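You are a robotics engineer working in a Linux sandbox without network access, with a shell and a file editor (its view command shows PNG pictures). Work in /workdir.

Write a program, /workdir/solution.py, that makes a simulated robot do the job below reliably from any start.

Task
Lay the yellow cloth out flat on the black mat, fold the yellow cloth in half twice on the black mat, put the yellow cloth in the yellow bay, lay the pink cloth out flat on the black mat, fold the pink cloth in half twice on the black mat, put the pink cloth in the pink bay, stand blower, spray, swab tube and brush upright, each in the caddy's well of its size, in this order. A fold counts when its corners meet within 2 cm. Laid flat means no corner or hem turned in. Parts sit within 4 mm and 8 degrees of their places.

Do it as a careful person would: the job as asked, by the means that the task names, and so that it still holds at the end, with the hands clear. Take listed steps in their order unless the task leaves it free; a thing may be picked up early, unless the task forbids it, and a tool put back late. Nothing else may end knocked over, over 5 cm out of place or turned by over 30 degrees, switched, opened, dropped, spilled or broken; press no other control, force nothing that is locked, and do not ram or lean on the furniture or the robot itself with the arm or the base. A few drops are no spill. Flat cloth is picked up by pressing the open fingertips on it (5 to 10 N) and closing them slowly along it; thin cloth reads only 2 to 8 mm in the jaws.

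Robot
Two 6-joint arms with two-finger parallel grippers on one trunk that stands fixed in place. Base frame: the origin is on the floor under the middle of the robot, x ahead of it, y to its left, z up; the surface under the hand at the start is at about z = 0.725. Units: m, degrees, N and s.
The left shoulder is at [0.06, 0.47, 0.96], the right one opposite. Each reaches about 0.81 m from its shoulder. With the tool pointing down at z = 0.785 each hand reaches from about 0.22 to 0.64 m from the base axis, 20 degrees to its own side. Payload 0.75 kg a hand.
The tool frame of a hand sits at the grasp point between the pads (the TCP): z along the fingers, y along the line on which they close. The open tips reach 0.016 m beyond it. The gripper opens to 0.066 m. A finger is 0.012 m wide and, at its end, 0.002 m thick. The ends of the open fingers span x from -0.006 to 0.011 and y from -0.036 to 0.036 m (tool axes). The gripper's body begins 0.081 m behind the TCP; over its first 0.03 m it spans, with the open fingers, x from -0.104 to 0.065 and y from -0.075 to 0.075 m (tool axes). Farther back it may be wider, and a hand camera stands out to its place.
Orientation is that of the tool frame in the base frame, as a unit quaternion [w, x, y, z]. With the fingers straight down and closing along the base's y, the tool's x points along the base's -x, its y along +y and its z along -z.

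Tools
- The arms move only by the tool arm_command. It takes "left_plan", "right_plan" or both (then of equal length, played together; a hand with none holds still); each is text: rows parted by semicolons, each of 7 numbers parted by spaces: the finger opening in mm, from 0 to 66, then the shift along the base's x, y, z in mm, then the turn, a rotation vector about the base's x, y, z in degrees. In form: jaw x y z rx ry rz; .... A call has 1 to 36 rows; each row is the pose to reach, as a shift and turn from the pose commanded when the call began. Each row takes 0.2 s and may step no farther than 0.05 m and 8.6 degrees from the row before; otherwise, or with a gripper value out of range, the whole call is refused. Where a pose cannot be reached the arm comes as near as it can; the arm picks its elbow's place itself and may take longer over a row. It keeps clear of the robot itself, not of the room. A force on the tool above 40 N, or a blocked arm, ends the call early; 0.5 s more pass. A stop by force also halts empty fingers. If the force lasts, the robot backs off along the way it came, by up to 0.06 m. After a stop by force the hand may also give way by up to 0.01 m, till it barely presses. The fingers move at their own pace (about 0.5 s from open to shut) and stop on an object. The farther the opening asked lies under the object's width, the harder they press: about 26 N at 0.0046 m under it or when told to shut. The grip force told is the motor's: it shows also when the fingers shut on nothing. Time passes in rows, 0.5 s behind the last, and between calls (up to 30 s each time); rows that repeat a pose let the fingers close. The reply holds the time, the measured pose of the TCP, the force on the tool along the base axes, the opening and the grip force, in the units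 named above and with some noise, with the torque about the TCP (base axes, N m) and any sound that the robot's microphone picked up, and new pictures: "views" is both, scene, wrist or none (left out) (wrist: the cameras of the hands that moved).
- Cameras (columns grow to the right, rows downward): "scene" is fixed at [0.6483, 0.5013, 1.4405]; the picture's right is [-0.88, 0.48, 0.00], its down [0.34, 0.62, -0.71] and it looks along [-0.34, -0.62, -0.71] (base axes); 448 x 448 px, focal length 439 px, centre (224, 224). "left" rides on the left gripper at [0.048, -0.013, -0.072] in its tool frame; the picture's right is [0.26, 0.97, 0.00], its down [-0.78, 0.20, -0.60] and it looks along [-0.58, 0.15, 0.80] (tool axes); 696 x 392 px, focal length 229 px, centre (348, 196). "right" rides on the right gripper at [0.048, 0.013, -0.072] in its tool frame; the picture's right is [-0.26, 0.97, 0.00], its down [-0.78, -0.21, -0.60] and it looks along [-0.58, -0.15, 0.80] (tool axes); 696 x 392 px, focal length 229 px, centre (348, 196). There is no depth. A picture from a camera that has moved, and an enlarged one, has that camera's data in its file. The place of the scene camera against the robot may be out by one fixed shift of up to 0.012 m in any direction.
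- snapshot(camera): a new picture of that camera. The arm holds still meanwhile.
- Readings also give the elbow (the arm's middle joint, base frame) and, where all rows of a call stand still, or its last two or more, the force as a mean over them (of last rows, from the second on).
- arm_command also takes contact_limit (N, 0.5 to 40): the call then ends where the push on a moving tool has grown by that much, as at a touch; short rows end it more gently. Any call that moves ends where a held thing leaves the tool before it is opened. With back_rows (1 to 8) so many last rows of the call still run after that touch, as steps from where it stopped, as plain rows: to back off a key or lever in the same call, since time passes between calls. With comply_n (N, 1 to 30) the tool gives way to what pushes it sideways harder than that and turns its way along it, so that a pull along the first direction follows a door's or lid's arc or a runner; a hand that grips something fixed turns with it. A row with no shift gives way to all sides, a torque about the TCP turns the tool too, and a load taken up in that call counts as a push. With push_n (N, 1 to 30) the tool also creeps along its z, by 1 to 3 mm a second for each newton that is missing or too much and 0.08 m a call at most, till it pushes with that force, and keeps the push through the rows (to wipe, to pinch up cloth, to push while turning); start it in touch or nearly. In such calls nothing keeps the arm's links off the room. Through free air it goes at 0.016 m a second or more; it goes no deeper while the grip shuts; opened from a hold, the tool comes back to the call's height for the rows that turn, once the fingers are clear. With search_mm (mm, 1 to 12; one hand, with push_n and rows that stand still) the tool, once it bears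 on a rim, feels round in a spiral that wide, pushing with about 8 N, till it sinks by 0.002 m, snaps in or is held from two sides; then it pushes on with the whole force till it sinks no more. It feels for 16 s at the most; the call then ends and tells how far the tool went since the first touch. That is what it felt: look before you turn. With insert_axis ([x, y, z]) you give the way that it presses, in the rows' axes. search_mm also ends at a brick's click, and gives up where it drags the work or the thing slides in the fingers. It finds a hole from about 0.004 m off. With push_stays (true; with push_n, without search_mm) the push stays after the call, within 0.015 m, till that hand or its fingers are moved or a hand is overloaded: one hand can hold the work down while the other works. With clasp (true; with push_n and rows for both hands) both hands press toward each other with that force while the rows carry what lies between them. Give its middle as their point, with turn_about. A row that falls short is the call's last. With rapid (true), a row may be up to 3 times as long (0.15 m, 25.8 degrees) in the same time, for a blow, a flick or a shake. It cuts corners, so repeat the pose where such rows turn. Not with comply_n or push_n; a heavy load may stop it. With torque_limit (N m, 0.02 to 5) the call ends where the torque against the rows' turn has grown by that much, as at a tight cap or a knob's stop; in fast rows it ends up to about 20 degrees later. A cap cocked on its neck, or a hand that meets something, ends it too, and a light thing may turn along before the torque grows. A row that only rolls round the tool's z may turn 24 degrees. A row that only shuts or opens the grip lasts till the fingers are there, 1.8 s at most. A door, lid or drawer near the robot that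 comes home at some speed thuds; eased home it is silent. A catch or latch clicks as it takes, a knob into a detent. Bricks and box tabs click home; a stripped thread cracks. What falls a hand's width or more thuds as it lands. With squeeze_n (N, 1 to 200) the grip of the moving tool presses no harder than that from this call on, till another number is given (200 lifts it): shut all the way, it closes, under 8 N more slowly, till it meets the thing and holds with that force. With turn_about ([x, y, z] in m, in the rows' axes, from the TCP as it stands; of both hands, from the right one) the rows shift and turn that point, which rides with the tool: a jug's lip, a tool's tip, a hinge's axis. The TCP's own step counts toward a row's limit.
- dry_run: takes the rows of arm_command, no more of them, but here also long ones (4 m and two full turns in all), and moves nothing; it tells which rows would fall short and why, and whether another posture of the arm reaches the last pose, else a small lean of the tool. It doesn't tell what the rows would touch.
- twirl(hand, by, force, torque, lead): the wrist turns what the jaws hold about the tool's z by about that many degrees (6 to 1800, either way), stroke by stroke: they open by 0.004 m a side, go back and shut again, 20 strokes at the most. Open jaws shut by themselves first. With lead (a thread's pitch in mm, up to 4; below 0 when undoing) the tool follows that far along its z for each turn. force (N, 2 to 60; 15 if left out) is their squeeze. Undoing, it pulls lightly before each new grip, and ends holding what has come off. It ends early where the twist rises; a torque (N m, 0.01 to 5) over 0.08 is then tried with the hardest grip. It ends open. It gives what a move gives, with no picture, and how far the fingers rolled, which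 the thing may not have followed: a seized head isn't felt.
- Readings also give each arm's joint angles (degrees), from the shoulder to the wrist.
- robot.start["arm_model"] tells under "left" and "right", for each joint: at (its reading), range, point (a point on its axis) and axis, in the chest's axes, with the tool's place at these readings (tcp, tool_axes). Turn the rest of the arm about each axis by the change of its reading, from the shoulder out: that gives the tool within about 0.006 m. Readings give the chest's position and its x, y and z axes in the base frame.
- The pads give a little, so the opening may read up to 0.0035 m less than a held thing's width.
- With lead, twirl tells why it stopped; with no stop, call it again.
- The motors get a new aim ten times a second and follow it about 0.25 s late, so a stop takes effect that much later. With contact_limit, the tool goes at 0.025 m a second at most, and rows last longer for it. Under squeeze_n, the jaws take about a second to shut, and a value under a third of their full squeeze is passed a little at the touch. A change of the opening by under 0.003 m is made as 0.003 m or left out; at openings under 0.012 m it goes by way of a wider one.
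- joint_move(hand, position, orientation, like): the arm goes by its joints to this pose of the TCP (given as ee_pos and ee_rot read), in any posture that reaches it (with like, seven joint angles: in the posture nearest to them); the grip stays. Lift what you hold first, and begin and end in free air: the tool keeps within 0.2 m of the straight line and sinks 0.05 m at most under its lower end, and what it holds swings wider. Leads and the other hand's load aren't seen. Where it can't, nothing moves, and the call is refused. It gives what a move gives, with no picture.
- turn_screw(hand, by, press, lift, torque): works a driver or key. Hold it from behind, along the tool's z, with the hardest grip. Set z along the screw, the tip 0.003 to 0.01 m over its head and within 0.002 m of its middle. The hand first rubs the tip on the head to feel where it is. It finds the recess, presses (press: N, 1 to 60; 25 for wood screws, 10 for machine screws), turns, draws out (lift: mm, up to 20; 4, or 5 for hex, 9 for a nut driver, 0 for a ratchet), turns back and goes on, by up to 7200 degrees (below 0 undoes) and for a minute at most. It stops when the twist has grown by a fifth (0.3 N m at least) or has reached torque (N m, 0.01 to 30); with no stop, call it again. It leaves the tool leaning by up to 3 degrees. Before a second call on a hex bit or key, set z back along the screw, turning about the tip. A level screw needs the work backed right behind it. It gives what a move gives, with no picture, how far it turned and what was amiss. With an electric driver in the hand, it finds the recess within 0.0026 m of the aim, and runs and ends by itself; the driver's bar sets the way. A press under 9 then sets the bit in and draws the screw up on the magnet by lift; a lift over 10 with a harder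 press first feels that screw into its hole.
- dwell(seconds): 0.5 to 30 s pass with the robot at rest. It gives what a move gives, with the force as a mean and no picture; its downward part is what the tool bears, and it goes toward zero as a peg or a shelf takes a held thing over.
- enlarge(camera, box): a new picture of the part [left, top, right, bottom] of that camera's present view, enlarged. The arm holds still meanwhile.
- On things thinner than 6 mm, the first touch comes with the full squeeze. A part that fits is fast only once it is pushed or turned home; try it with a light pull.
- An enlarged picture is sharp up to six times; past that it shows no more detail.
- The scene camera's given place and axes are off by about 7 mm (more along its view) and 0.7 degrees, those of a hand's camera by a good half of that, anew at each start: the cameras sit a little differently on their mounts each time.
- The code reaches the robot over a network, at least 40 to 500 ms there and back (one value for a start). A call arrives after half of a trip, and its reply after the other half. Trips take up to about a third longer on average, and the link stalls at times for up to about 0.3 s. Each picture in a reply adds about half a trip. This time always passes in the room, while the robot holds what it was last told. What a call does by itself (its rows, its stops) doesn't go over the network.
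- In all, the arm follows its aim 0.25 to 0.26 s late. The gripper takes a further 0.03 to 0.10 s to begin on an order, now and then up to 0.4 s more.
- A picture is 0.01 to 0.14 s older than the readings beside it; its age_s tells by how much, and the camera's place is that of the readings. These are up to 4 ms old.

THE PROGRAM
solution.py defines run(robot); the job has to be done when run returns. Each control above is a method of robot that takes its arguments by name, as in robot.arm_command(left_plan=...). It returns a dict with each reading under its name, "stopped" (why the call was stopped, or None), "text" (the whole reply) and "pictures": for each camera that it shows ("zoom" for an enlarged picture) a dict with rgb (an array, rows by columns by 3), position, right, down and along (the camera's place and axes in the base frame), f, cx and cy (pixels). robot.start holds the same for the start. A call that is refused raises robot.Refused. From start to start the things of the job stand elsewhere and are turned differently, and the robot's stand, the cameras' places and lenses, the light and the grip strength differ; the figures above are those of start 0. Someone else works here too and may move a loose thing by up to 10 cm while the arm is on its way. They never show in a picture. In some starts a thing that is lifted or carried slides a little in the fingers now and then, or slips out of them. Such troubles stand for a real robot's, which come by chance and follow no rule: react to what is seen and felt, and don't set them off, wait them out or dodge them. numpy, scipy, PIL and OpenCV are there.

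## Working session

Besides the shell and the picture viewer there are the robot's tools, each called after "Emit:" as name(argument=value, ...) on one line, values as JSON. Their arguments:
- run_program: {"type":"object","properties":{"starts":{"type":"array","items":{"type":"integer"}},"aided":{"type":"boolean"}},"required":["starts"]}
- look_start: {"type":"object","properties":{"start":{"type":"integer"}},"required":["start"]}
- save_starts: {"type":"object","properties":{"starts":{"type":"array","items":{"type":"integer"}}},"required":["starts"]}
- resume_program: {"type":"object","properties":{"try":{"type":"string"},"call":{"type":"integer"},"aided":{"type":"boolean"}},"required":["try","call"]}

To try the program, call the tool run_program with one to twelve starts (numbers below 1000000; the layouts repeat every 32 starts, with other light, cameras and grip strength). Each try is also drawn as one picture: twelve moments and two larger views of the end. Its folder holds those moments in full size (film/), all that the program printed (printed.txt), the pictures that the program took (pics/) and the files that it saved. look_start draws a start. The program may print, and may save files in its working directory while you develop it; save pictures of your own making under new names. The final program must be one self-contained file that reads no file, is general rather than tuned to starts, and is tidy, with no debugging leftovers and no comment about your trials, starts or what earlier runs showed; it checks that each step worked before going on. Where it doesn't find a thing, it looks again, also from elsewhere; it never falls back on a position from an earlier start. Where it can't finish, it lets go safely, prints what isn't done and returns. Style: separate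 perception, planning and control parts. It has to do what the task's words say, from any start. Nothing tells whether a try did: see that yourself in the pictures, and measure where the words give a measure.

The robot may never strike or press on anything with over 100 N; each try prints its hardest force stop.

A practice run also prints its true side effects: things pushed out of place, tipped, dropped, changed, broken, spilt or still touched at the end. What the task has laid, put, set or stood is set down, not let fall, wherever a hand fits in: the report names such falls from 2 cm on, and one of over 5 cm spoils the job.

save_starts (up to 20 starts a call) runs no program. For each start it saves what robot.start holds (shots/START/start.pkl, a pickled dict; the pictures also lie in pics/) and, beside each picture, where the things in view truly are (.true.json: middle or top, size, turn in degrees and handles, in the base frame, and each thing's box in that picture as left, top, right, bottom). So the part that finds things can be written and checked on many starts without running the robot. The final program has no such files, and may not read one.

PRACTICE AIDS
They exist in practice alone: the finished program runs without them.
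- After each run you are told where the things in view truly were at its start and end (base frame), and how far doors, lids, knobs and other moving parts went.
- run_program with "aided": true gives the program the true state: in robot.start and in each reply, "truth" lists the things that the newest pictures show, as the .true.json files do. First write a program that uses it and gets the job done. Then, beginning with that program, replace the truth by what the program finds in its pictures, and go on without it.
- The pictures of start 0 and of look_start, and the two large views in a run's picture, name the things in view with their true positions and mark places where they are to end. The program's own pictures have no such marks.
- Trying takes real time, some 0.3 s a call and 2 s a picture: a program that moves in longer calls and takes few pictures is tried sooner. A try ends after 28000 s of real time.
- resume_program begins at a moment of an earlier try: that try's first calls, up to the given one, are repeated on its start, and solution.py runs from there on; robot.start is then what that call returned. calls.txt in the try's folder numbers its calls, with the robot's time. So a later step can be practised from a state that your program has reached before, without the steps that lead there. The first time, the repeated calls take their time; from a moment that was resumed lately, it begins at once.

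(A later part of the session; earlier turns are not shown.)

Emit:
run_program(starts=[2000,2001,2002,2003,2004,2005,2006,2007,2008,2009,2010,2011], aided=false)

```text
start 2000: the program ran to its end; ended at 1951 s after 1049 calls; force stops 0; side effects: none; picture: runs/093_start2000/film.png
truly, at the start (base frame, m): yellow cloth middle [0.483, 0.14, 0.74], its own corners [[0.381, 0.099, 0.726], [0.451, 0.147, 0.726], [0.557, 0.076, 0.727], [0.478, 0.23, 0.727]], 29% lying open; black mat top [0.45, -0.1, 0.727], turned -90.0 degrees; yellow bay top [0.396, -0.37, 0.729], turned -90.0 degrees; pink cloth middle [0.42, 0.264, 0.741], its own corners [[0.429, 0.337, 0.726], [0.504, 0.282, 0.726], [0.403, 0.32, 0.729], [0.329, 0.294, 0.726]], 27% lying open; pink bay top [0.564, -0.37, 0.729], turned -90.0 degrees; air blower middle [0.332, -0.515, 0.777], turned -90.0 degrees; screen spray middle [0.358, -0.579, 0.777], turned -52.0 degrees; swab tube middle [0.458, -0.572, 0.764], turned 60.0 degrees; dusting brush middle [0.508, -0.538, 0.769], turned -119.0 degrees; cleaning caddy middle [0.48, -0.395, 0.739], turned -90.0 degrees
truly, at the end (base frame, m): yellow cloth middle [0.404, -0.37, 0.734], its own corners [[0.345, -0.31, 0.735], [0.348, -0.305, 0.732], [0.343, -0.308, 0.741], [0.346, -0.313, 0.733]], 26% lying open; black mat top [0.45, -0.1, 0.727], turned -90.0 degrees; yellow bay top [0.405, -0.364, 0.729], turned -86.0 degrees; pink cloth middle [0.574, -0.35, 0.734], its own corners [[0.511, -0.297, 0.73], [0.511, -0.294, 0.748], [0.51, -0.288, 0.734], [0.51, -0.297, 0.732]], 26% lying open; pink bay top [0.573, -0.353, 0.729], turned -86.0 degrees; air blower middle [0.573, -0.464, 0.781], turned -34.0 degrees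; screen spray middle [0.492, -0.513, 0.779], turned 4.0 degrees; swab tube middle [0.458, -0.572, 0.764], turned 60.0 degrees; dusting brush middle [0.508, -0.538, 0.769], turned -119.0 degrees; cleaning caddy middle [0.491, -0.384, 0.739], turned -86.0 degrees
Done: find the mat and the caddy.
The yellow cloth is not neat after the second fold.
The yellow cloth is not neat after the first fold.
Done: fold and stow the yellow cloth.
The pink cloth is not neat after the first fold.
Done: fold and stow the pink cloth.
Done: stand the blower in its well.
Stopped: the spray could not be stood in its well. Not done: stand the spray in its well; stand the swab tube in its well; stand the brush in its well

start 2001: the program ran to its end; ended at 2268 s after 1158 calls; force stops 0; side effects: none; picture: runs/093_start2001/film.png
truly, at the start (base frame, m): yellow cloth middle [0.483, 0.14, 0.74], its own corners [[0.381, 0.099, 0.726], [0.451, 0.147, 0.726], [0.557, 0.076, 0.727], [0.478, 0.23, 0.727]], 29% lying open; black mat top [0.45, -0.1, 0.727], turned -90.0 degrees; yellow bay top [0.396, -0.37, 0.729], turned -90.0 degrees; pink cloth middle [0.42, 0.264, 0.741], its own corners [[0.429, 0.337, 0.726], [0.504, 0.282, 0.726], [0.403, 0.32, 0.729], [0.329, 0.294, 0.726]], 27% lying open; pink bay top [0.564, -0.37, 0.729], turned -90.0 degrees; air blower middle [0.328, -0.517, 0.777], turned -91.0 degrees; screen spray middle [0.348, -0.588, 0.777], turned -5.0 degrees; swab tube middle [0.541, -0.574, 0.764], turned 122.0 degrees; dusting brush middle [0.411, -0.581, 0.769], turned -123.0 degrees; cleaning caddy middle [0.48, -0.395, 0.739], turned -90.0 degrees
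truly, at the end (base frame, m): yellow cloth middle [0.396, -0.371, 0.734], its own corners [[0.335, -0.307, 0.733], [0.337, -0.31, 0.73], [0.337, -0.315, 0.742], [0.342, -0.302, 0.733]], 27% lying open; black mat top [0.45, -0.1, 0.727], turned -90.0 degrees; yellow bay top [0.396, -0.37, 0.729], turned -90.0 degrees; pink cloth middle [0.569, -0.376, 0.735], its own corners [[0.513, -0.307, 0.738], [0.514, -0.31, 0.735], [0.511, -0.313, 0.731], [0.565, -0.395, 0.746]], 26% lying open; pink bay top [0.564, -0.37, 0.729], turned -90.0 degrees; air blower middle [0.557, -0.481, 0.781], turned -37.0 degrees; screen spray middle [0.499, -0.481, 0.781], turned 16.0 degrees; swab tube middle [0.446, -0.482, 0.768], turned 119.0 degrees; dusting brush middle [0.396, -0.482, 0.773], turned -108.0 degrees; array drive middle [0.365, 0.473, 0.783], turned -90.0 degrees; array drive middle [0.365, 0.501, 0.783], turned -90.0 degrees; array drive middle [0.365, 0.529, 0.783], turned -90.0 degrees; array drive middle [0.365, 0.557, 0.783], turned -90.0 degrees; drive rack middle [0.365, 0.515, 0.74], turned -90.0 degrees; memory module middle [0.484, 0.459, 0.748], turned -90.0 degrees; controller card middle [0.518, 0.538, 0.76], turned -90.0 degrees
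Done: find the mat and the caddy.
Done: fold and stow the yellow cloth.
The pink cloth is not neat after the second fold.
The pink cloth is not neat after the second fold.
The pink cloth is not neat after the second fold.
The pink cloth is not neat after the second fold.
Done: fold and stow the pink cloth.
Done: stand the blower in its well.
Done: stand the spray in its well.
Done: stand the swab tube in its well.
Done: stand the brush in its well.

start 2002: the program ran to its end; ended at 2922 s after 1695 calls; force stops 0; side effects: none; picture: runs/093_start2002/film.png
truly, at the start (base frame, m): yellow cloth middle [0.433, 0.09, 0.74], its own corners [[0.331, 0.049, 0.726], [0.401, 0.097, 0.726], [0.507, 0.026, 0.727], [0.428, 0.18, 0.727]], 29% lying open; black mat top [0.4, -0.15, 0.727], turned -90.0 degrees; yellow bay top [0.346, -0.42, 0.729], turned -90.0 degrees; pink cloth middle [0.37, 0.214, 0.741], its own corners [[0.379, 0.287, 0.726], [0.454, 0.232, 0.726], [0.353, 0.27, 0.729], [0.279, 0.244, 0.726]], 27% lying open; pink bay top [0.514, -0.42, 0.729], turned -90.0 degrees; air blower middle [0.248, -0.629, 0.777], turned -172.0 degrees; screen spray middle [0.403, -0.623, 0.777], turned -133.0 degrees; swab tube middle [0.641, -0.552, 0.764], turned -66.0 degrees; dusting brush middle [0.492, -0.621, 0.769], turned -80.0 degrees; cleaning caddy middle [0.43, -0.445, 0.739], turned -90.0 degrees
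truly, at the end (base frame, m): yellow cloth middle [0.341, -0.423, 0.734], its own corners [[0.284, -0.357, 0.739], [0.283, -0.367, 0.732], [0.285, -0.363, 0.732], [0.279, -0.364, 0.743]], 25% lying open; black mat top [0.4, -0.15, 0.727], turned -90.0 degrees; yellow bay top [0.346, -0.42, 0.729], turned -90.0 degrees; pink cloth middle [0.375, 0.213, 0.738], its own corners [[0.379, 0.288, 0.726], [0.473, 0.232, 0.731], [0.353, 0.268, 0.73], [0.274, 0.236, 0.726]], 31% lying open; pink bay top [0.514, -0.42, 0.729], turned -90.0 degrees; air blower middle [0.248, -0.629, 0.777], turned -172.0 degrees; screen spray middle [0.403, -0.623, 0.777], turned -133.0 degrees; swab tube middle [0.641, -0.552, 0.764], turned -66.0 degrees; dusting brush middle [0.492, -0.621, 0.769], turned -80.0 degrees; array drive middle [0.315, 0.423, 0.783], turned -90.0 degrees; drive rack middle [0.315, 0.465, 0.74], turned -90.0 degrees; cleaning caddy middle [0.43, -0.445, 0.739], turned -90.0 degrees
Done: find the mat and the caddy.
The yellow cloth is not neat after the first fold.
The yellow cloth is not neat after the second fold.
The yellow cloth is not neat after the first fold.
The yellow cloth is not neat after the second fold.
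The yellow cloth is not neat after the first fold.
The yellow cloth is not neat after the second fold.
Done: fold and stow the yellow cloth.
Stopped: time is up before the pink cloth lies flat. Not done: fold and stow the pink cloth; stand the blower in its well; stand the spray in its well; stand the swab tube in its well; stand the brush in its well

start 2003: the program ran to its end; ended at 1591 s after 800 calls; force stops 0; side effects: none; picture: runs/093_start2003/film.png
truly, at the start (base frame, m): yellow cloth middle [0.483, 0.14, 0.74], its own corners [[0.381, 0.099, 0.726], [0.451, 0.147, 0.726], [0.557, 0.076, 0.727], [0.478, 0.23, 0.727]], 29% lying open; black mat top [0.45, -0.1, 0.727], turned -90.0 degrees; yellow bay top [0.396, -0.37, 0.729], turned -90.0 degrees; pink cloth middle [0.42, 0.264, 0.741], its own corners [[0.429, 0.337, 0.726], [0.504, 0.282, 0.726], [0.403, 0.32, 0.729], [0.329, 0.294, 0.726]], 27% lying open; pink bay top [0.564, -0.37, 0.729], turned -90.0 degrees; air blower middle [0.517, -0.611, 0.777], turned -146.0 degrees; screen spray middle [0.416, -0.595, 0.777], turned 68.0 degrees; swab tube middle [0.66, -0.566, 0.764], turned -39.0 degrees; dusting brush middle [0.524, -0.547, 0.769], turned -63.0 degrees; cleaning caddy middle [0.48, -0.395, 0.739], turned -90.0 degrees
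truly, at the end (base frame, m): yellow cloth middle [0.391, -0.369, 0.734], its own corners [[0.338, -0.301, 0.731], [0.341, -0.299, 0.732], [0.333, -0.306, 0.748], [0.335, -0.309, 0.73]], 26% lying open; black mat top [0.45, -0.1, 0.727], turned -90.0 degrees; yellow bay top [0.396, -0.37, 0.729], turned -90.0 degrees; pink cloth middle [0.565, -0.365, 0.734], its own corners [[0.502, -0.308, 0.731], [0.509, -0.298, 0.739], [0.495, -0.312, 0.732], [0.504, -0.312, 0.73]], 27% lying open; pink bay top [0.564, -0.37, 0.729], turned -90.0 degrees; air blower middle [0.558, -0.481, 0.781], turned 141.0 degrees; screen spray middle [0.499, -0.481, 0.781], turned 86.0 degrees; swab tube middle [0.446, -0.481, 0.768], turned -32.0 degrees; dusting brush middle [0.396, -0.482, 0.773], turned -70.0 degrees; array drive middle [0.365, 0.501, 0.783], turned -90.0 degrees; array drive middle [0.365, 0.473, 0.783], turned -90.0 degrees; array drive middle [0.365, 0.529, 0.783], turned -90.0 degrees; array drive middle [0.365, 0.557, 0.783], turned -90.0 degrees; drive rack middle [0.365, 0.515, 0.74], turned -90.0 degrees; memory module middle [0.484, 0.459, 0.748], turned -90.0 degrees; boot stick middle [0.52, 0.458, 0.753], turned -90.0 degrees
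Done: find the mat and the caddy.
Done: fold and stow the yellow cloth.
Done: fold and stow the pink cloth.
Done: stand the blower in its well.
Done: stand the spray in its well.
Done: stand the swab tube in its well.
Done: stand the brush in its well.

start 2004: the program ran to its end; ended at 1257 s after 736 calls; force stops 0; side effects: none; picture: runs/093_start2004/film.png
truly, at the start (base frame, m): yellow cloth middle [0.483, 0.14, 0.74], its own corners [[0.381, 0.099, 0.726], [0.451, 0.147, 0.726], [0.557, 0.076, 0.727], [0.478, 0.23, 0.727]], 29% lying open; black mat top [0.45, -0.1, 0.727], turned -90.0 degrees; yellow bay top [0.396, -0.37, 0.729], turned -90.0 degrees; pink cloth middle [0.42, 0.264, 0.741], its own corners [[0.429, 0.337, 0.726], [0.504, 0.282, 0.726], [0.403, 0.32, 0.729], [0.329, 0.294, 0.726]], 27% lying open; pink bay top [0.564, -0.37, 0.729], turned -90.0 degrees; air blower middle [0.332, -0.515, 0.777], turned -90.0 degrees; screen spray middle [0.401, -0.566, 0.777], turned -149.0 degrees; swab tube middle [0.315, -0.572, 0.764], turned 38.0 degrees; dusting brush middle [0.615, -0.562, 0.769], turned -103.0 degrees; cleaning caddy middle [0.48, -0.395, 0.739], turned -90.0 degrees
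truly, at the end (base frame, m): yellow cloth middle [0.388, -0.363, 0.734], its own corners [[0.331, -0.305, 0.73], [0.328, -0.306, 0.751], [0.328, -0.302, 0.73], [0.343, -0.315, 0.731]], 26% lying open; black mat top [0.45, -0.1, 0.727], turned -90.0 degrees; yellow bay top [0.396, -0.37, 0.729], turned -90.0 degrees; pink cloth middle [0.564, -0.38, 0.734], its own corners [[0.508, -0.311, 0.736], [0.509, -0.326, 0.74], [0.504, -0.322, 0.73], [0.504, -0.321, 0.737]], 26% lying open; pink bay top [0.564, -0.37, 0.729], turned -90.0 degrees; air blower middle [0.558, -0.481, 0.781], turned -126.0 degrees; screen spray middle [0.499, -0.481, 0.781], turned -135.0 degrees; swab tube middle [0.446, -0.481, 0.768], turned 58.0 degrees; dusting brush middle [0.396, -0.482, 0.773], turned -95.0 degrees; array drive middle [0.365, 0.473, 0.783], turned -90.0 degrees; array drive middle [0.365, 0.501, 0.783], turned -90.0 degrees; array drive middle [0.365, 0.529, 0.783], turned -90.0 degrees; array drive middle [0.365, 0.557, 0.783], turned -90.0 degrees; drive rack middle [0.365, 0.515, 0.74], turned -90.0 degrees; memory module middle [0.484, 0.459, 0.748], turned -90.0 degrees; controller card middle [0.518, 0.538, 0.76], turned -90.0 degrees
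Done: find the mat and the caddy.
Done: fold and stow the yellow cloth.
The pink cloth is not neat after the second fold.
Done: fold and stow the pink cloth.
Done: stand the blower in its well.
Done: stand the spray in its well.
Done: stand the swab tube in its well.
Done: stand the brush in its well.

start 2005: the program ran to its end; ended at 1072 s after 627 calls; force stops 1, the hardest at 40 N; side effects: none; picture: runs/093_start2005/film.png
truly, at the start (base frame, m): yellow cloth middle [0.433, 0.09, 0.74], its own corners [[0.331, 0.049, 0.726], [0.401, 0.097, 0.726], [0.507, 0.026, 0.727], [0.428, 0.18, 0.727]], 29% lying open; black mat top [0.4, -0.15, 0.727], turned -90.0 degrees; yellow bay top [0.346, -0.42, 0.729], turned -90.0 degrees; pink cloth middle [0.37, 0.213, 0.741], its own corners [[0.379, 0.287, 0.726], [0.454, 0.232, 0.726], [0.353, 0.27, 0.729], [0.279, 0.244, 0.726]], 27% lying open; pink bay top [0.514, -0.42, 0.729], turned -90.0 degrees; air blower middle [0.339, -0.61, 0.777], turned -25.0 degrees; screen spray middle [0.419, -0.604, 0.777], turned -114.0 degrees; swab tube middle [0.274, -0.608, 0.764], turned -178.0 degrees; dusting brush middle [0.547, -0.617, 0.769], turned -76.0 degrees; cleaning caddy middle [0.43, -0.446, 0.739], turned -90.0 degrees
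truly, at the end (base frame, m): yellow cloth middle [0.342, -0.414, 0.734], its own corners [[0.279, -0.359, 0.73], [0.349, -0.405, 0.736], [0.291, -0.338, 0.73], [0.279, -0.36, 0.732]], 26% lying open; black mat top [0.4, -0.15, 0.727], turned -90.0 degrees; yellow bay top [0.346, -0.42, 0.729], turned -90.0 degrees; pink cloth middle [0.515, -0.417, 0.734], its own corners [[0.45, -0.36, 0.739], [0.456, -0.35, 0.734], [0.456, -0.36, 0.732], [0.455, -0.359, 0.73]], 27% lying open; pink bay top [0.514, -0.42, 0.729], turned -90.0 degrees; air blower middle [0.507, -0.532, 0.781], turned -5.0 degrees; screen spray middle [0.449, -0.532, 0.781], turned -103.0 degrees; swab tube middle [0.396, -0.532, 0.768], turned -141.0 degrees; dusting brush middle [0.345, -0.531, 0.773], turned -54.0 degrees; array drive middle [0.315, 0.479, 0.783], turned -90.0 degrees; array drive middle [0.315, 0.507, 0.783], turned -90.0 degrees; array drive middle [0.315, 0.451, 0.783], turned -90.0 degrees; array drive middle [0.315, 0.423, 0.783], turned -90.0 degrees; controller card middle [0.468, 0.488, 0.76], turned -90.0 degrees; memory module middle [0.434, 0.491, 0.748], turned -90.0 degrees; memory module middle [0.434, 0.409, 0.748], turned -90.0 degrees
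Done: find the mat and the caddy.
Done: fold and stow the yellow cloth.
Done: fold and stow the pink cloth.
Done: stand the blower in its well.
Done: stand the spray in its well.
Done: stand the swab tube in its well.
Done: stand the brush in its well.

start 2006: the program ran to its end; ended at 1383 s after 751 calls; force stops 0; side effects: none; picture: runs/093_start2006/film.png
truly, at the start (base frame, m): yellow cloth middle [0.483, 0.14, 0.74], its own corners [[0.381, 0.099, 0.726], [0.451, 0.147, 0.726], [0.557, 0.076, 0.727], [0.478, 0.23, 0.727]], 29% lying open; black mat top [0.45, -0.1, 0.727], turned -90.0 degrees; yellow bay top [0.396, -0.37, 0.729], turned -90.0 degrees; pink cloth middle [0.42, 0.263, 0.741], its own corners [[0.429, 0.337, 0.726], [0.504, 0.282, 0.726], [0.403, 0.32, 0.729], [0.329, 0.294, 0.726]], 27% lying open; pink bay top [0.564, -0.37, 0.729], turned -90.0 degrees; air blower middle [0.36, -0.557, 0.777], turned -25.0 degrees; screen spray middle [0.619, -0.565, 0.777], turned 17.0 degrees; swab tube middle [0.444, -0.58, 0.764], turned 89.0 degrees; dusting brush middle [0.494, -0.547, 0.769], turned -111.0 degrees; cleaning caddy middle [0.48, -0.396, 0.739], turned -90.0 degrees
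truly, at the end (base frame, m): yellow cloth middle [0.39, -0.355, 0.734], its own corners [[0.338, -0.288, 0.732], [0.335, -0.298, 0.732], [0.322, -0.304, 0.736], [0.358, -0.288, 0.73]], 28% lying open; black mat top [0.45, -0.1, 0.727], turned -90.0 degrees; yellow bay top [0.396, -0.37, 0.729], turned -90.0 degrees; pink cloth middle [0.567, -0.361, 0.734], its own corners [[0.513, -0.313, 0.73], [0.51, -0.297, 0.742], [0.517, -0.288, 0.737], [0.513, -0.297, 0.731]], 27% lying open; pink bay top [0.564, -0.37, 0.729], turned -90.0 degrees; air blower middle [0.557, -0.481, 0.781], turned -9.0 degrees; screen spray middle [0.5, -0.482, 0.781], turned 25.0 degrees; swab tube middle [0.445, -0.481, 0.768], turned 89.0 degrees; dusting brush middle [0.396, -0.481, 0.773], turned 168.0 degrees; cleaning caddy middle [0.48, -0.396, 0.739], turned -90.0 degrees
Done: find the mat and the caddy.
The yellow cloth is not neat after the second fold.
Done: fold and stow the yellow cloth.
Done: fold and stow the pink cloth.
Done: stand the blower in its well.
Done: stand the spray in its well.
Done: stand the swab tube in its well.
Done: stand the brush in its well.

start 2007: the program ran to its end; ended at 2740 s after 1377 calls; force stops 0; side effects: none; picture: runs/093_start2007/film.png
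truly, at the start (base frame, m): yellow cloth middle [0.483, 0.14, 0.74], its own corners [[0.381, 0.099, 0.726], [0.451, 0.147, 0.726], [0.557, 0.076, 0.727], [0.478, 0.23, 0.727]], 29% lying open; black mat top [0.45, -0.1, 0.727], turned -90.0 degrees; yellow bay top [0.396, -0.37, 0.729], turned -90.0 degrees; pink cloth middle [0.42, 0.264, 0.741], its own corners [[0.429, 0.337, 0.726], [0.504, 0.282, 0.726], [0.403, 0.32, 0.729], [0.329, 0.294, 0.726]], 27% lying open; pink bay top [0.564, -0.37, 0.729], turned -90.0 degrees; air blower middle [0.317, -0.554, 0.777], turned -20.0 degrees; screen spray middle [0.398, -0.578, 0.777], turned 0.0 degrees; swab tube middle [0.465, -0.599, 0.764], turned -38.0 degrees; dusting brush middle [0.542, -0.559, 0.769], turned -81.0 degrees; cleaning caddy middle [0.48, -0.395, 0.739], turned -90.0 degrees
truly, at the end (base frame, m): yellow cloth middle [0.393, -0.363, 0.735], its own corners [[0.335, -0.296, 0.736], [0.333, -0.302, 0.747], [0.335, -0.312, 0.732], [0.334, -0.305, 0.734]], 26% lying open; black mat top [0.45, -0.1, 0.727], turned -90.0 degrees; yellow bay top [0.396, -0.37, 0.729], turned -90.0 degrees; pink cloth middle [0.565, -0.368, 0.734], its own corners [[0.504, -0.324, 0.742], [0.502, -0.306, 0.736], [0.499, -0.31, 0.737], [0.5, -0.313, 0.73]], 27% lying open; pink bay top [0.564, -0.37, 0.729], turned -90.0 degrees; air blower middle [0.558, -0.481, 0.781], turned -4.0 degrees; screen spray middle [0.5, -0.482, 0.781], turned 16.0 degrees; swab tube middle [0.445, -0.481, 0.768], turned -21.0 degrees; dusting brush middle [0.396, -0.481, 0.773], turned -74.0 degrees; array drive middle [0.365, 0.473, 0.783], turned -90.0 degrees; drive rack middle [0.365, 0.515, 0.74], turned -90.0 degrees;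 cleaning caddy middle [0.48, -0.395, 0.739], turned -90.0 degrees
Done: find the mat and the caddy.
Done: fold and stow the yellow cloth.
The pink cloth is not neat after the second fold.
The pink cloth is not neat after the second fold.
The pink cloth is not neat after the first fold.
Done: fold and stow the pink cloth.
Done: stand the blower in its well.
Done: stand the spray in its well.
Done: stand the swab tube in its well.
Done: stand the brush in its well.

start 2008: the program ran to its end; ended at 1732 s after 882 calls; force stops 0; side effects: none; picture: runs/093_start2008/film.png
truly, at the start (base frame, m): yellow cloth middle [0.483, 0.14, 0.74], its own corners [[0.381, 0.099, 0.726], [0.451, 0.147, 0.726], [0.557, 0.076, 0.727], [0.478, 0.23, 0.727]], 29% lying open; black mat top [0.45, -0.1, 0.727], turned -90.0 degrees; yellow bay top [0.396, -0.37, 0.729], turned -90.0 degrees; pink cloth middle [0.42, 0.263, 0.741], its own corners [[0.429, 0.337, 0.726], [0.504, 0.282, 0.726], [0.403, 0.32, 0.729], [0.329, 0.294, 0.726]], 27% lying open; pink bay top [0.564, -0.37, 0.729], turned -90.0 degrees; air blower middle [0.734, -0.514, 0.777], turned 102.0 degrees; screen spray middle [0.416, -0.557, 0.777], turned -119.0 degrees; swab tube middle [0.325, -0.594, 0.764], turned -63.0 degrees; dusting brush middle [0.556, -0.551, 0.769], turned -80.0 degrees; cleaning caddy middle [0.48, -0.396, 0.739], turned -90.0 degrees
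truly, at the end (base frame, m): yellow cloth middle [0.394, -0.363, 0.734], its own corners [[0.342, -0.303, 0.731], [0.35, -0.306, 0.734], [0.328, -0.305, 0.742], [0.343, -0.307, 0.73]], 27% lying open; black mat top [0.45, -0.1, 0.727], turned -90.0 degrees; yellow bay top [0.396, -0.37, 0.729], turned -90.0 degrees; pink cloth middle [0.568, -0.375, 0.734], its own corners [[0.508, -0.312, 0.731], [0.506, -0.316, 0.73], [0.506, -0.321, 0.742], [0.511, -0.312, 0.744]], 27% lying open; air blower middle [0.557, -0.483, 0.781], turned 59.0 degrees; screen spray middle [0.499, -0.482, 0.781], turned -107.0 degrees; swab tube middle [0.445, -0.481, 0.768], turned -39.0 degrees; dusting brush middle [0.395, -0.481, 0.773], turned -87.0 degrees; array drive middle [0.365, 0.473, 0.783], turned -90.0 degrees; array drive middle [0.365, 0.501, 0.783], turned -90.0 degrees; array drive middle [0.365, 0.529, 0.783], turned -90.0 degrees; array drive middle [0.365, 0.557, 0.783], turned -90.0 degrees; drive rack middle [0.365, 0.515, 0.74], turned -90.0 degrees; memory module middle [0.484, 0.459, 0.748], turned -90.0 degrees; controller card middle [0.518, 0.538, 0.76], turned -90.0 degrees; memory module middle [0.484, 0.541, 0.748], turned -90.0 degrees
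Done: find the mat and the caddy.
Done: fold and stow the yellow cloth.
The pink cloth is not neat after the second fold.
Done: fold and stow the pink cloth.
Done: stand the blower in its well.
Done: stand the spray in its well.
Done: stand the swab tube in its well.
Done: stand the brush in its well.

start 2009: the program ran to its end; ended at 1934 s after 1090 calls; force stops 0; side effects: none; picture: runs/093_start2009/film.png
truly, at the start (base frame, m): yellow cloth middle [0.433, 0.09, 0.74], its own corners [[0.331, 0.049, 0.726], [0.401, 0.097, 0.726], [0.507, 0.026, 0.727], [0.428, 0.18, 0.727]], 29% lying open; black mat top [0.4, -0.15, 0.727], turned -90.0 degrees; yellow bay top [0.346, -0.42, 0.729], turned -90.0 degrees; pink cloth middle [0.37, 0.213, 0.741], its own corners [[0.379, 0.287, 0.726], [0.454, 0.232, 0.726], [0.353, 0.27, 0.729], [0.279, 0.244, 0.726]], 27% lying open; pink bay top [0.514, -0.42, 0.729], turned -90.0 degrees; air blower middle [0.379, -0.613, 0.777], turned -175.0 degrees; screen spray middle [0.281, -0.601, 0.777], turned -171.0 degrees; swab tube middle [0.545, -0.667, 0.764], turned -171.0 degrees; dusting brush middle [0.53, -0.607, 0.769], turned -101.0 degrees; cleaning caddy middle [0.43, -0.446, 0.739], turned -90.0 degrees
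truly, at the end (base frame, m): yellow cloth middle [0.582, -0.034, 0.733], its own corners [[0.583, 0.142, 0.732], [0.626, -0.02, 0.74], [0.548, -0.177, 0.739], [0.516, -0.006, 0.728]], 36% lying open; black mat top [0.4, -0.15, 0.727], turned -90.0 degrees; yellow bay top [0.346, -0.42, 0.729], turned -90.0 degrees; pink cloth middle [0.37, 0.213, 0.74], its own corners [[0.379, 0.287, 0.726], [0.455, 0.232, 0.726], [0.353, 0.269, 0.729], [0.285, 0.236, 0.726]], 28% lying open; pink bay top [0.514, -0.42, 0.729], turned -90.0 degrees; air blower middle [0.379, -0.613, 0.777], turned -175.0 degrees; screen spray middle [0.281, -0.601, 0.777], turned -171.0 degrees; swab tube middle [0.545, -0.667, 0.764], turned -171.0 degrees; dusting brush middle [0.53, -0.607, 0.769], turned -101.0 degrees; array drive middle [0.315, 0.479, 0.783], turned -90.0 degrees; array drive middle [0.315, 0.451, 0.783], turned -90.0 degrees; array drive middle [0.315, 0.423, 0.783], turned -90.0 degrees; memory module middle [0.434, 0.409, 0.748], turned -90.0 degrees; boot stick middle [0.47, 0.408, 0.753], turned -90.0 degrees; drive rack middle [0.315, 0.465, 0.74], turned -90.0 degrees; cleaning caddy middle [0.43, -0.446, 0.739], turned -90.0 degrees
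Done: find the mat and the caddy.
The yellow cloth is not neat after the second fold.
The yellow cloth is not neat after the second fold.
The yellow cloth is not neat after the second fold.
The yellow cloth is not neat after the second fold.
The yellow cloth is not neat after the second fold.
Stopped: the yellow cloth is out of reach. Not done: fold and stow the yellow cloth; fold and stow the pink cloth; stand the blower in its well; stand the spray in its well; stand the swab tube in its well; stand the brush in its well

start 2010: the program ran to its end; ended at 1584 s after 964 calls; force stops 0; side effects: none; picture: runs/093_start2010/film.png
truly, at the start (base frame, m): yellow cloth middle [0.433, 0.14, 0.74], its own corners [[0.331, 0.099, 0.726], [0.401, 0.147, 0.726], [0.507, 0.076, 0.727], [0.428, 0.23, 0.727]], 29% lying open; black mat top [0.4, -0.1, 0.727], turned -90.0 degrees; yellow bay top [0.346, -0.37, 0.729], turned -90.0 degrees; pink cloth middle [0.37, 0.264, 0.741], its own corners [[0.379, 0.337, 0.726], [0.454, 0.282, 0.726], [0.353, 0.32, 0.729], [0.279, 0.294, 0.726]], 27% lying open; pink bay top [0.514, -0.37, 0.729], turned -90.0 degrees; air blower middle [0.312, -0.578, 0.777], turned 167.0 degrees; screen spray middle [0.655, -0.439, 0.777], turned 162.0 degrees; swab tube middle [0.257, -0.563, 0.764], turned -165.0 degrees; dusting brush middle [0.362, -0.581, 0.769], turned -86.0 degrees; cleaning caddy middle [0.43, -0.395, 0.739], turned -90.0 degrees
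truly, at the end (base frame, m): yellow cloth middle [0.348, -0.378, 0.734], its own corners [[0.297, -0.31, 0.73], [0.289, -0.321, 0.75], [0.297, -0.311, 0.738], [0.294, -0.315, 0.731]], 26% lying open; black mat top [0.4, -0.1, 0.727], turned -90.0 degrees; yellow bay top [0.346, -0.37, 0.729], turned -90.0 degrees; pink cloth middle [0.507, -0.366, 0.733], its own corners [[0.444, -0.316, 0.751], [0.442, -0.305, 0.736], [0.447, -0.308, 0.731], [0.446, -0.311, 0.73]], 27% lying open; pink bay top [0.514, -0.37, 0.729], turned -90.0 degrees; air blower middle [0.507, -0.482, 0.781], turned 175.0 degrees; screen spray middle [0.45, -0.482, 0.781], turned 157.0 degrees; swab tube middle [0.397, -0.481, 0.768], turned -142.0 degrees; dusting brush middle [0.346, -0.481, 0.773], turned -68.0 degrees; cleaning caddy middle [0.43, -0.395, 0.739], turned -90.0 degrees
Done: find the mat and the caddy.
Done: fold and stow the yellow cloth.
The pink cloth is not neat after the second fold.
The pink cloth is not neat after the second fold.
Done: fold and stow the pink cloth.
Done: stand the blower in its well.
Done: stand the spray in its well.
Done: stand the swab tube in its well.
Done: stand the brush in its well.

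start 2011: the program ran to its end; ended at 1576 s after 863 calls; force stops 0; side effects: none; picture: runs/093_start2011/film.png
truly, at the start (base frame, m): yellow cloth middle [0.483, 0.14, 0.74], its own corners [[0.381, 0.099, 0.726], [0.451, 0.147, 0.726], [0.557, 0.076, 0.727], [0.478, 0.23, 0.727]], 29% lying open; black mat top [0.45, -0.1, 0.727], turned -90.0 degrees; yellow bay top [0.396, -0.37, 0.729], turned -90.0 degrees; pink cloth middle [0.42, 0.264, 0.741], its own corners [[0.429, 0.337, 0.726], [0.504, 0.282, 0.726], [0.403, 0.32, 0.729], [0.329, 0.294, 0.726]], 27% lying open; pink bay top [0.564, -0.37, 0.729], turned -90.0 degrees; air blower middle [0.349, -0.538, 0.777], turned -106.0 degrees; screen spray middle [0.615, -0.543, 0.777], turned -96.0 degrees; swab tube middle [0.438, -0.6, 0.764], turned 103.0 degrees; dusting brush middle [0.531, -0.583, 0.769], turned -92.0 degrees; cleaning caddy middle [0.48, -0.395, 0.739], turned -90.0 degrees
truly, at the end (base frame, m): yellow cloth middle [0.383, -0.365, 0.734], its own corners [[0.319, -0.309, 0.73], [0.315, -0.313, 0.736], [0.315, -0.311, 0.734], [0.322, -0.308, 0.732]], 26% lying open; black mat top [0.45, -0.1, 0.727], turned -90.0 degrees; yellow bay top [0.396, -0.37, 0.729], turned -90.0 degrees; pink cloth middle [0.564, -0.373, 0.735], its own corners [[0.52, -0.321, 0.765], [0.506, -0.317, 0.73], [0.505, -0.313, 0.731], [0.519, -0.322, 0.734]], 24% lying open; pink bay top [0.564, -0.37, 0.729], turned -90.0 degrees; air blower middle [0.558, -0.481, 0.781], turned -107.0 degrees; screen spray middle [0.499, -0.482, 0.781], turned -89.0 degrees; swab tube middle [0.446, -0.481, 0.768], turned 121.0 degrees; dusting brush middle [0.396, -0.482, 0.773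], turned -80.0 degrees; array drive middle [0.365, 0.473, 0.783], turned -90.0 degrees; array drive middle [0.365, 0.501, 0.783], turned -90.0 degrees; drive rack middle [0.365, 0.515, 0.74], turned -90.0 degrees; cleaning caddy middle [0.48, -0.395, 0.739], turned -90.0 degrees
Done: find the mat and the caddy.
Done: fold and stow the yellow cloth.
The pink cloth is not neat after the second fold.
Done: fold and stow the pink cloth.
Done: stand the blower in its well.
Done: stand the spray in its well.
Done: stand the swab tube in its well.
Done: stand the brush in its well.
```

```bash
cd /workdir; grep -n "PATIENCE" -r src solution.py; wc -l solution.py; ls src; cmp solution.py dev/solution_093.py && echo same
```

```text
src/d_control.py:15:PATIENCE = 5700.0
src/d_control.py:40:        return time.time() - self.began > PATIENCE
solution.py:1776:PATIENCE = 5700.0
solution.py:1801:        return time.time() - self.began > PATIENCE
2674 solution.py
a_geometry.py
b_perception.py
b_perception2.py
b_perception3.py
c_planning.py
c_planning2.py
c_planning3.py
d_control.py
e_job.py
e_job2.py
e_job3.py
f_run.py
same
```

```bash
cd /workdir; ls runs/093_start2000 runs/093_start2000/film | head -40; cat runs/093_start2000/printed.txt | tail -20; tail -40 runs/093_start2000/calls.txt | cut -c1-220
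```

```text
runs/093_start2000:
calls.txt
film
film.png
pics
printed.txt
solution.py

runs/093_start2000/film:
00_0s.png
01_47s.png
02_98s.png
03_186s.png
04_290s.png
05_448s.png
06_654s.png
07_813s.png
08_1011s.png
09_1299s.png
10_1601s.png
11_1951s.png
Done: find the mat and the caddy.
The yellow cloth is not neat after the second fold.
The yellow cloth is not neat after the first fold.
Done: fold and stow the yellow cloth.
The pink cloth is not neat after the first fold.
Done: fold and stow the pink cloth.
Done: stand the blower in its well.
Stopped: the spray could not be stood in its well. Not done: stand the spray in its well; stand the swab tube in its well; stand the brush in its well
1010 1886.5 s arm_command
1011 1886.8 s snapshot
1012 1888.0 s arm_command
1013 1889.4 s arm_command
1014 1891.7 s arm_command
1015 1894.5 s arm_command
1016 1894.9 s snapshot
1017 1897.6 s arm_command
1018 1897.8 s snapshot
1019 1902.0 s arm_command
1020 1902.3 s snapshot
1021 1905.3 s arm_command
1022 1905.5 s snapshot
1023 1906.9 s arm_command
1024 1908.3 s arm_command
1025 1910.5 s arm_command
1026 1913.4 s arm_command
1027 1913.7 s snapshot
1028 1916.4 s arm_command
1029 1916.7 s snapshot
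1030 1920.7 s arm_command
1031 1920.9 s snapshot
1032 1924.0 s arm_command
1033 1924.2 s snapshot
1034 1925.4 s arm_command
1035 1926.8 s arm_command
1036 1929.0 s arm_command
1037 1933.0 s arm_command
1038 1933.3 s snapshot
1039 1935.6 s arm_command
1040 1935.9 s snapshot
1041 1939.9 s arm_command
1042 1940.2 s snapshot
1043 1943.1 s arm_command
1044 1943.4 s snapshot
1045 1944.7 s arm_command
1046 1946.0 s arm_command
1047 1948.1 s arm_command
1048 1949.5 s arm_command
1049 1951.2 s arm_command
```

View /workdir/runs/093_start2000/film.png

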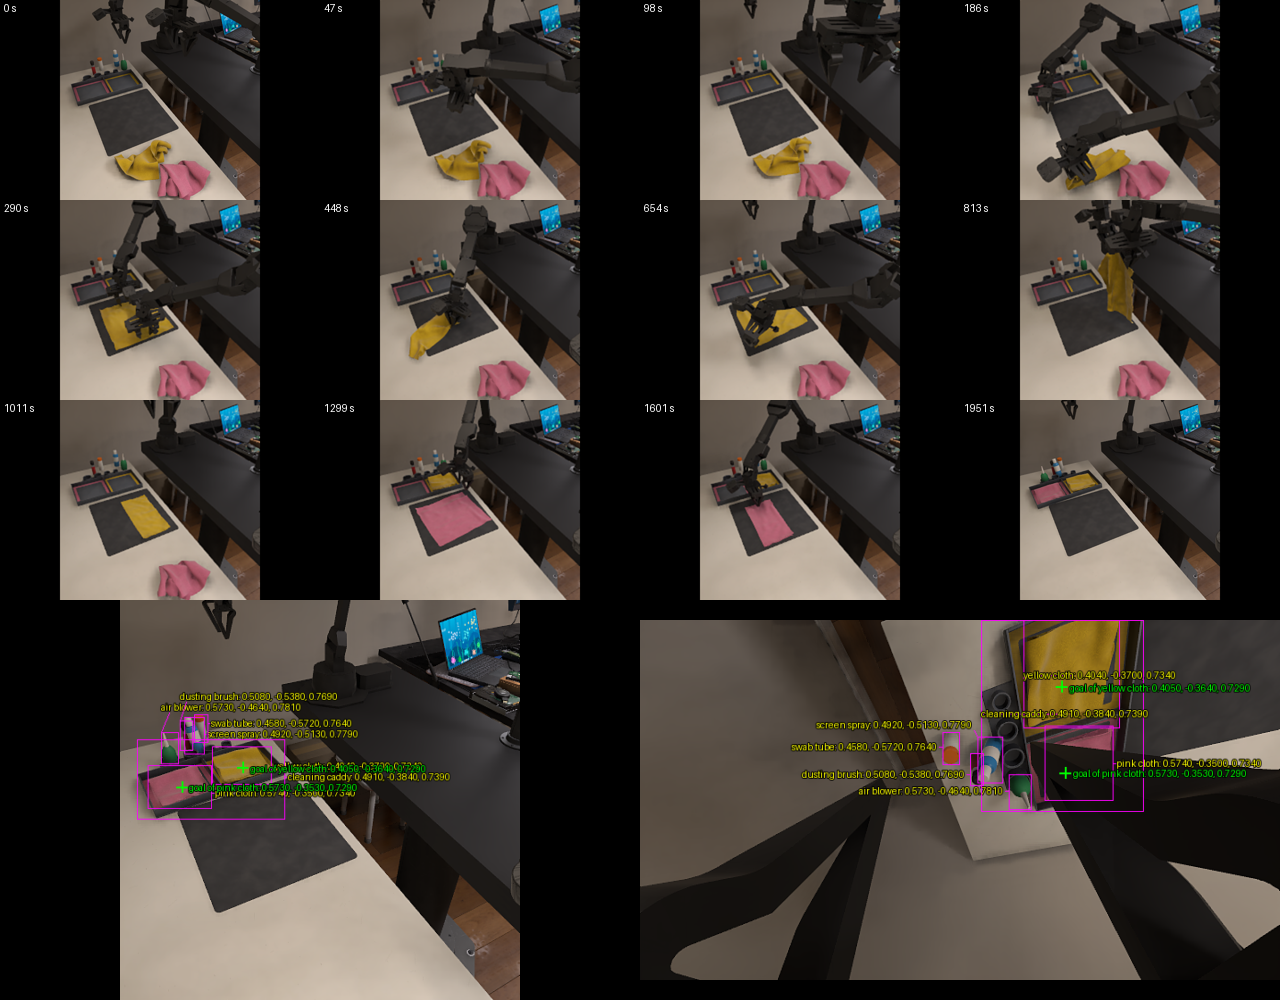

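```bash
cd /workdir; cat src/e_job3.py
```

```text
# --------------------------------------------------------------------------------------
# The job: the cleaning tools
# --------------------------------------------------------------------------------------
class ItemJob:
    """Stands the tools in their wells with the right hand, going by that hand's camera."""

    HAND = "right"
    SPOTS = [(-0.13, -0.17), (0.03, -0.17), (0.19, -0.14)]
    FARTHER_SPOTS = [(-0.05, -0.26), (0.12, -0.26), (0.2, 0.02), (0.08, 0.03), (-0.1, 0.03), (-0.1, 0.22), (0.1, 0.22)]

    def __init__(self, rig):
        self.rig, self.arm = rig, rig.kinematics[self.HAND]
        self.standing, self.seated, self.well = {}, [], None

    @property
    def loose(self):
        return [item for item in ITEMS if item not in self.seated]

    def others(self, item):
        return {other: pose for other, pose in self.standing.items() if other is not item}

    def survey(self, wanted):
        """Looks for all the items that are not yet in their wells. Gives whether the wanted one
        and its well were found."""
        rig, caddy = self.rig, self.rig.calibration.place("caddy")
        items, wells = {}, []
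        for count, spot in enumerate(self.SPOTS + self.FARTHER_SPOTS):
            if count >= len(self.SPOTS) and len(items) == len(self.loose) and wells:
                break
            rig.face(self.HAND, caddy.apply([*spot, 0.0])[:2], 0.1, (0.3, 0.34))
            view = rig.look(self.HAND)
            dsave("items", (view, dict(_ST["truth"])))  #dbg
            for item in self.loose:
                pose, match = ItemFinder(view, item).standing()
                merit = match - norm(pose.p[:2] - view.pose.p[:2]) if match > 0.6 else -1.0
                if merit > items.get(item, (-1.0,))[0]:
                    items[item] = (merit, pose)
            well, clearness = find_well(view, wanted, caddy.apply([wanted.well_x, WELL_ROW, 0.0]), 0.12)
            wells += [(clearness, well)] * (clearness > 0.42)
        self.standing.update({item: pose for item, (_, pose) in items.items()})
        self.well = max(wells, key=lambda entry: entry[0])[1] if wells else None
        dbg("survey", count, {i.name: (round(m, 2), item_error(rig, i, p)) for i, (m, p) in items.items()}, [(round(c, 2), mm(w - caddy.apply([wanted.well_x, WELL_ROW, 0.0])[:2])) for c, w in wells])  #dbg
        return wanted in items and bool(wells)

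    def close_view(self, item, *poses):
        """An enlarged view that shows the item at these poses."""
        points = np.concatenate([pose.apply(item.circles(8)).reshape(-1, 3) for pose in poses])
        return self.rig.look_at(self.HAND, np.concatenate([points + shift for shift in 0.008 * np.concatenate([np.eye(3), -np.eye(3)])]))

    def reach_for(self, item):
        """Brings the open fingers round the item, looking on the way whether all still stands
        where it stood. Gives the holds for taking it up and setting it down, or None."""
        rig, hand = self.rig, self.HAND
        holds = plan_holds(self.arm, item, self.standing[item].p, self.well, self.others(item))
        if holds is None:
            raise Unfinished(f"the {item.name} is out of reach")
        dbg("holds", item.name, [(round(h.yaw), h.lean, round(h.opening)) for h in holds])  #dbg
        hover = holds[0].at(self.standing[item].p).shifted(0.075 * UP)
        if rig.travel({hand: hover}, over=ITEM_TOP + 0.025, jaws={hand: holds[0].opening}, pause=2):
            return None
        view = rig.look(hand)
        pose, match = ItemFinder(view, item).standing_near(self.standing[item].p, 0.012)
        seen = {other: ItemFinder(view, other).standing() for other in self.loose if other is not item}
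        dimg("hover", outlined(view, item, pose)); dsave("hover", (view, self.standing[item], dict(_ST["truth"])))  #dbg
        dbg("hover", round(match, 2), mm(pose.p - self.standing[item].p), {i.name: (round(f, 2), p and item_error(rig, i, p)) for i, (p, f) in seen.items()})  #dbg
        if match < 0.6 or any(sure > 0.75 and (other not in self.standing or norm(place.p - self.standing[other].p) > 0.015)
                               for other, (place, sure) in seen.items()):
            return None
        self.standing[item] = pose
        rig.follow({hand: holds[0].at(pose.p).shifted(0.075 * UP)}, pause=1)
        rig.settle([hand], 0.002, 2)
        if rig.follow({hand: holds[0].at(pose.p)}, speed=0.08, pause=1):
            return None
        rig.settle([hand], 0.0015, 3)
        return holds

    def take(self, item, hold):
        """Shuts the fingers on the item. Gives its pose in the tool's frame, or None."""
        rig, hand = self.rig, self.HAND
        for _ in range(2):
            view = self.close_view(item, self.standing[item])
            pose, match = ItemFinder(view, item).standing_near(self.standing[item].p, 0.006)
            off = hold.at(pose.p).p - rig.pose(hand).p
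            dimg("round", outlined(view, item, pose)); dsave("round", (view, self.standing[item], dict(_ST["truth"])))  #dbg
            dbg("round", round(match, 2), mm(off), item_error(rig, item, pose))  #dbg
            if match < 0.5 or norm(off) > 0.012:
                return None
            self.standing[item] = pose
            if norm(off[:2]) < 0.0025:
                break
            rig.follow({hand: hold.at(pose.p)}, pause=1)
            rig.settle([hand], 0.0015, 2)
        in_tool = rig.pose(hand).inverse() @ pose
        rig.grip({hand: 2000 * item.radii.max() + 4}, rows=2)
        rig.grip({hand: 0.0}, squeeze_n=item.squeeze)
        rig.grip({hand: 0.0}, rows=2)
        state(rig, [hand], "shut")  #dbg
        in_tool.p[1] -= in_tool.apply(item.grip_height * UP)[1]
        return in_tool if self.holds(item) else None

    def holds(self, item):
        return abs(self.rig.width(self.HAND) - 2 * item.radii.max() + 0.002) < 0.007

    def sight(self, item, in_tool):
        """Looks past the held item at its well. Gives the item's pose in the tool's frame, or None."""
        tool = self.rig.pose(self.HAND)
        view = self.close_view(item, tool @ in_tool, upright(self.well, CADDY_TOP - 0.01))
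        pose, match = ItemFinder(view, item).held_near(tool @ in_tool, tool)
        well, clearness = find_well(view, item, self.well, 0.012, view.free(2) & ~Figure(view, item, pose).mask(view.rgb.shape, margin=2))
        dimg("over", outlined(view, item, pose, well)); dsave("over", (view, tool @ in_tool, self.well, dict(_ST["truth"])))  #dbg
        dbg("over", "match %.2f clear %.2f" % (match, clearness), "slid", mm(pose.p - (tool @ in_tool).p), "tilt", np.round(57.3 * pose.R[:2, 2], 1), "well", mm(well - self.well), "off", mm(pose.p - at_height(well, CADDY_TOP)), item_truth(item))  #dbg
        if match < 0.42:
            return None
        self.well = well if clearness > 0.13 else self.well
        return tool.inverse() @ pose

    def pose_for(self, in_tool, foot):
        """The tool's pose that has the held item stand at a place, set upright if it leans much."""
        held = self.rig.pose(self.HAND) @ in_tool
        lean = np.cross(held.R[:, 2], UP)
        return Pose(foot, turn(lean * (norm(lean) > np.radians(4))) @ held.R) @ in_tool.inverse()

    def home_in(self, in_tool):
        """Brings the item's foot just over the well's rim. Each try comes the same way, so that
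        the joints' friction holds the hand back alike and can be trimmed away."""
        rig, hand = self.rig, self.HAND
        goal = self.pose_for(in_tool, at_height(self.well, CADDY_TOP + 0.005))
        for _ in range(5):
            rig.follow({hand: [run_up(self.arm, goal), goal]}, speed=0.04, pause=2)
            miss = (goal @ in_tool).p - (rig.pose(hand) @ in_tool).p
            dbg("home", mm(miss), np.round(57.3 * rig.miss(hand)[3:], 1))  #dbg
            if norm(miss[:2]) < 0.0008 and abs(miss[2]) < 0.003:
                break
            rig.trim[hand][:3] += 0.85 * miss

    def lower(self, in_tool):
        """Lowers the aligned item into its well. Gives whether it went in."""
        rig, hand = self.rig, self.HAND
        foot = (rig.pose(hand) @ in_tool).p[2]
        depth = min(foot - WELL_FLOOR, rig.pose(hand).tip[2] - CADDY_TOP - 0.003)
        entry = foot - CADDY_TOP + 0.008
        for step, slack in ((entry, 0.004), (depth - entry, 0.008)):
            stop = rig.shift({hand: -step * UP}, speed=0.03, pause=2)
            dbg("lower", mm(step), "miss", mm(rig.miss(hand)[:3]), rig.force(hand).round(1), mm(rig.width(hand)))  #dbg
            if stop or rig.miss(hand)[2] < -slack:
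                return False
        return True

    def insert(self, item, in_tool):
        """Sights, aligns and lowers the item, which hangs over its well. Gives whether it went in."""
        rig, hand = self.rig, self.HAND
        for attempt in range(4):
            if attempt:
                aside = at_height(0.012 * direction(120 * attempt), 0.0)
                rig.shift({hand: (SIGHTING_HEIGHT - (rig.aim[hand] @ in_tool).p[2]) * UP}, speed=0.05)
                rig.shift({hand: at_height(self.well - (rig.aim[hand] @ in_tool).p[:2], 0.0) + aside}, speed=0.05, pause=2)
            if not self.holds(item):
                return False
            seen = self.sight(item, in_tool)
            if seen:
                in_tool = seen
                self.home_in(in_tool)
                dbg("homed", item_truth(item))  #dbg
                if self.lower(in_tool) and self.holds(item):
                    return True
        return False

    def release(self, opening):
        rig, hand = self.rig, self.HAND
        rig.grip({hand: min(1000 * rig.width(hand), FULL_OPEN)})
        rig.grip({hand: max(opening, rig.jaw[hand])}, rows=3)
        rig.follow({hand: within_reach(self.arm, rig.aim[hand].shifted(0.075 * UP))}, speed=0.08, pause=1)

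    def put_back(self, item, hold, path):
        """Takes the item back the way it came and sets it down where it stood."""
        rig, hand = self.rig, self.HAND
        dbg("PUT BACK")  #dbg
        if self.holds(item):
            rig.shift({hand: max(0.0, path[-1].p[2] - rig.aim[hand].p[2]) * UP}, speed=0.05)
            rig.follow({hand: path[::-1]}, speed=0.12)
            rig.follow({hand: hold.at(self.standing[item].p)}, speed=0.05, pause=1, contact_limit=12)
        self.release(hold.opening)

    def is_seated(self, item):
        """Whether the item stands on the floor of its well."""
        top = item.above(CADDY_TOP - WELL_FLOOR)
        for attempt in range(2):
            if attempt:
                self.rig.face(self.HAND, self.well, 0.05, (0.24, 0.28))
            view = self.close_view(item, upright(self.well, WELL_FLOOR))
            match, on_rim = (ItemFinder(view, top).standing_near(self.well, 0.004, z)[1] for z in (WELL_FLOOR, CADDY_TOP))
            dsave("seated", (view, self.well, dict(_ST["truth"])))  #dbg
            dbg("seated", round(match, 2), round(on_rim, 2), item_truth(item))  #dbg
            if match > max(0.55, on_rim):
                return True
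        return False

    def stand(self, item):
        rig, hand = self.rig, self.HAND
        for _ in range(6):
            holds = self.survey(item) and self.reach_for(item)
            in_tool = holds and self.take(item, holds[0])
            path = in_tool and carrying_path(self.arm, *holds, self.standing[item].p, at_height(self.well, 0.0), self.others(item))
            if not path:
                dbg("NOT TAKEN")  #dbg
                self.release(holds[0].opening if holds else 0.0)
                continue
            rig.follow({hand: path[:1]}, speed=0.08)
            stop = rig.follow({hand: path[1:]}, speed=0.12, pause=2)
            state(rig, [hand], "carried %s at %.3f" % (stop, path[0].p[2] - item.grip_height))  #dbg
            if stop or not self.insert(item, in_tool):
                self.put_back(item, holds[0], path)
                continue
            self.release(holds[1].opening)
            if self.is_seated(item):
                self.seated.append(item)
                self.standing[item] = upright(self.well, WELL_FLOOR)
                return
        raise Unfinished(f"the {item.name} could not be stood in its well")
```

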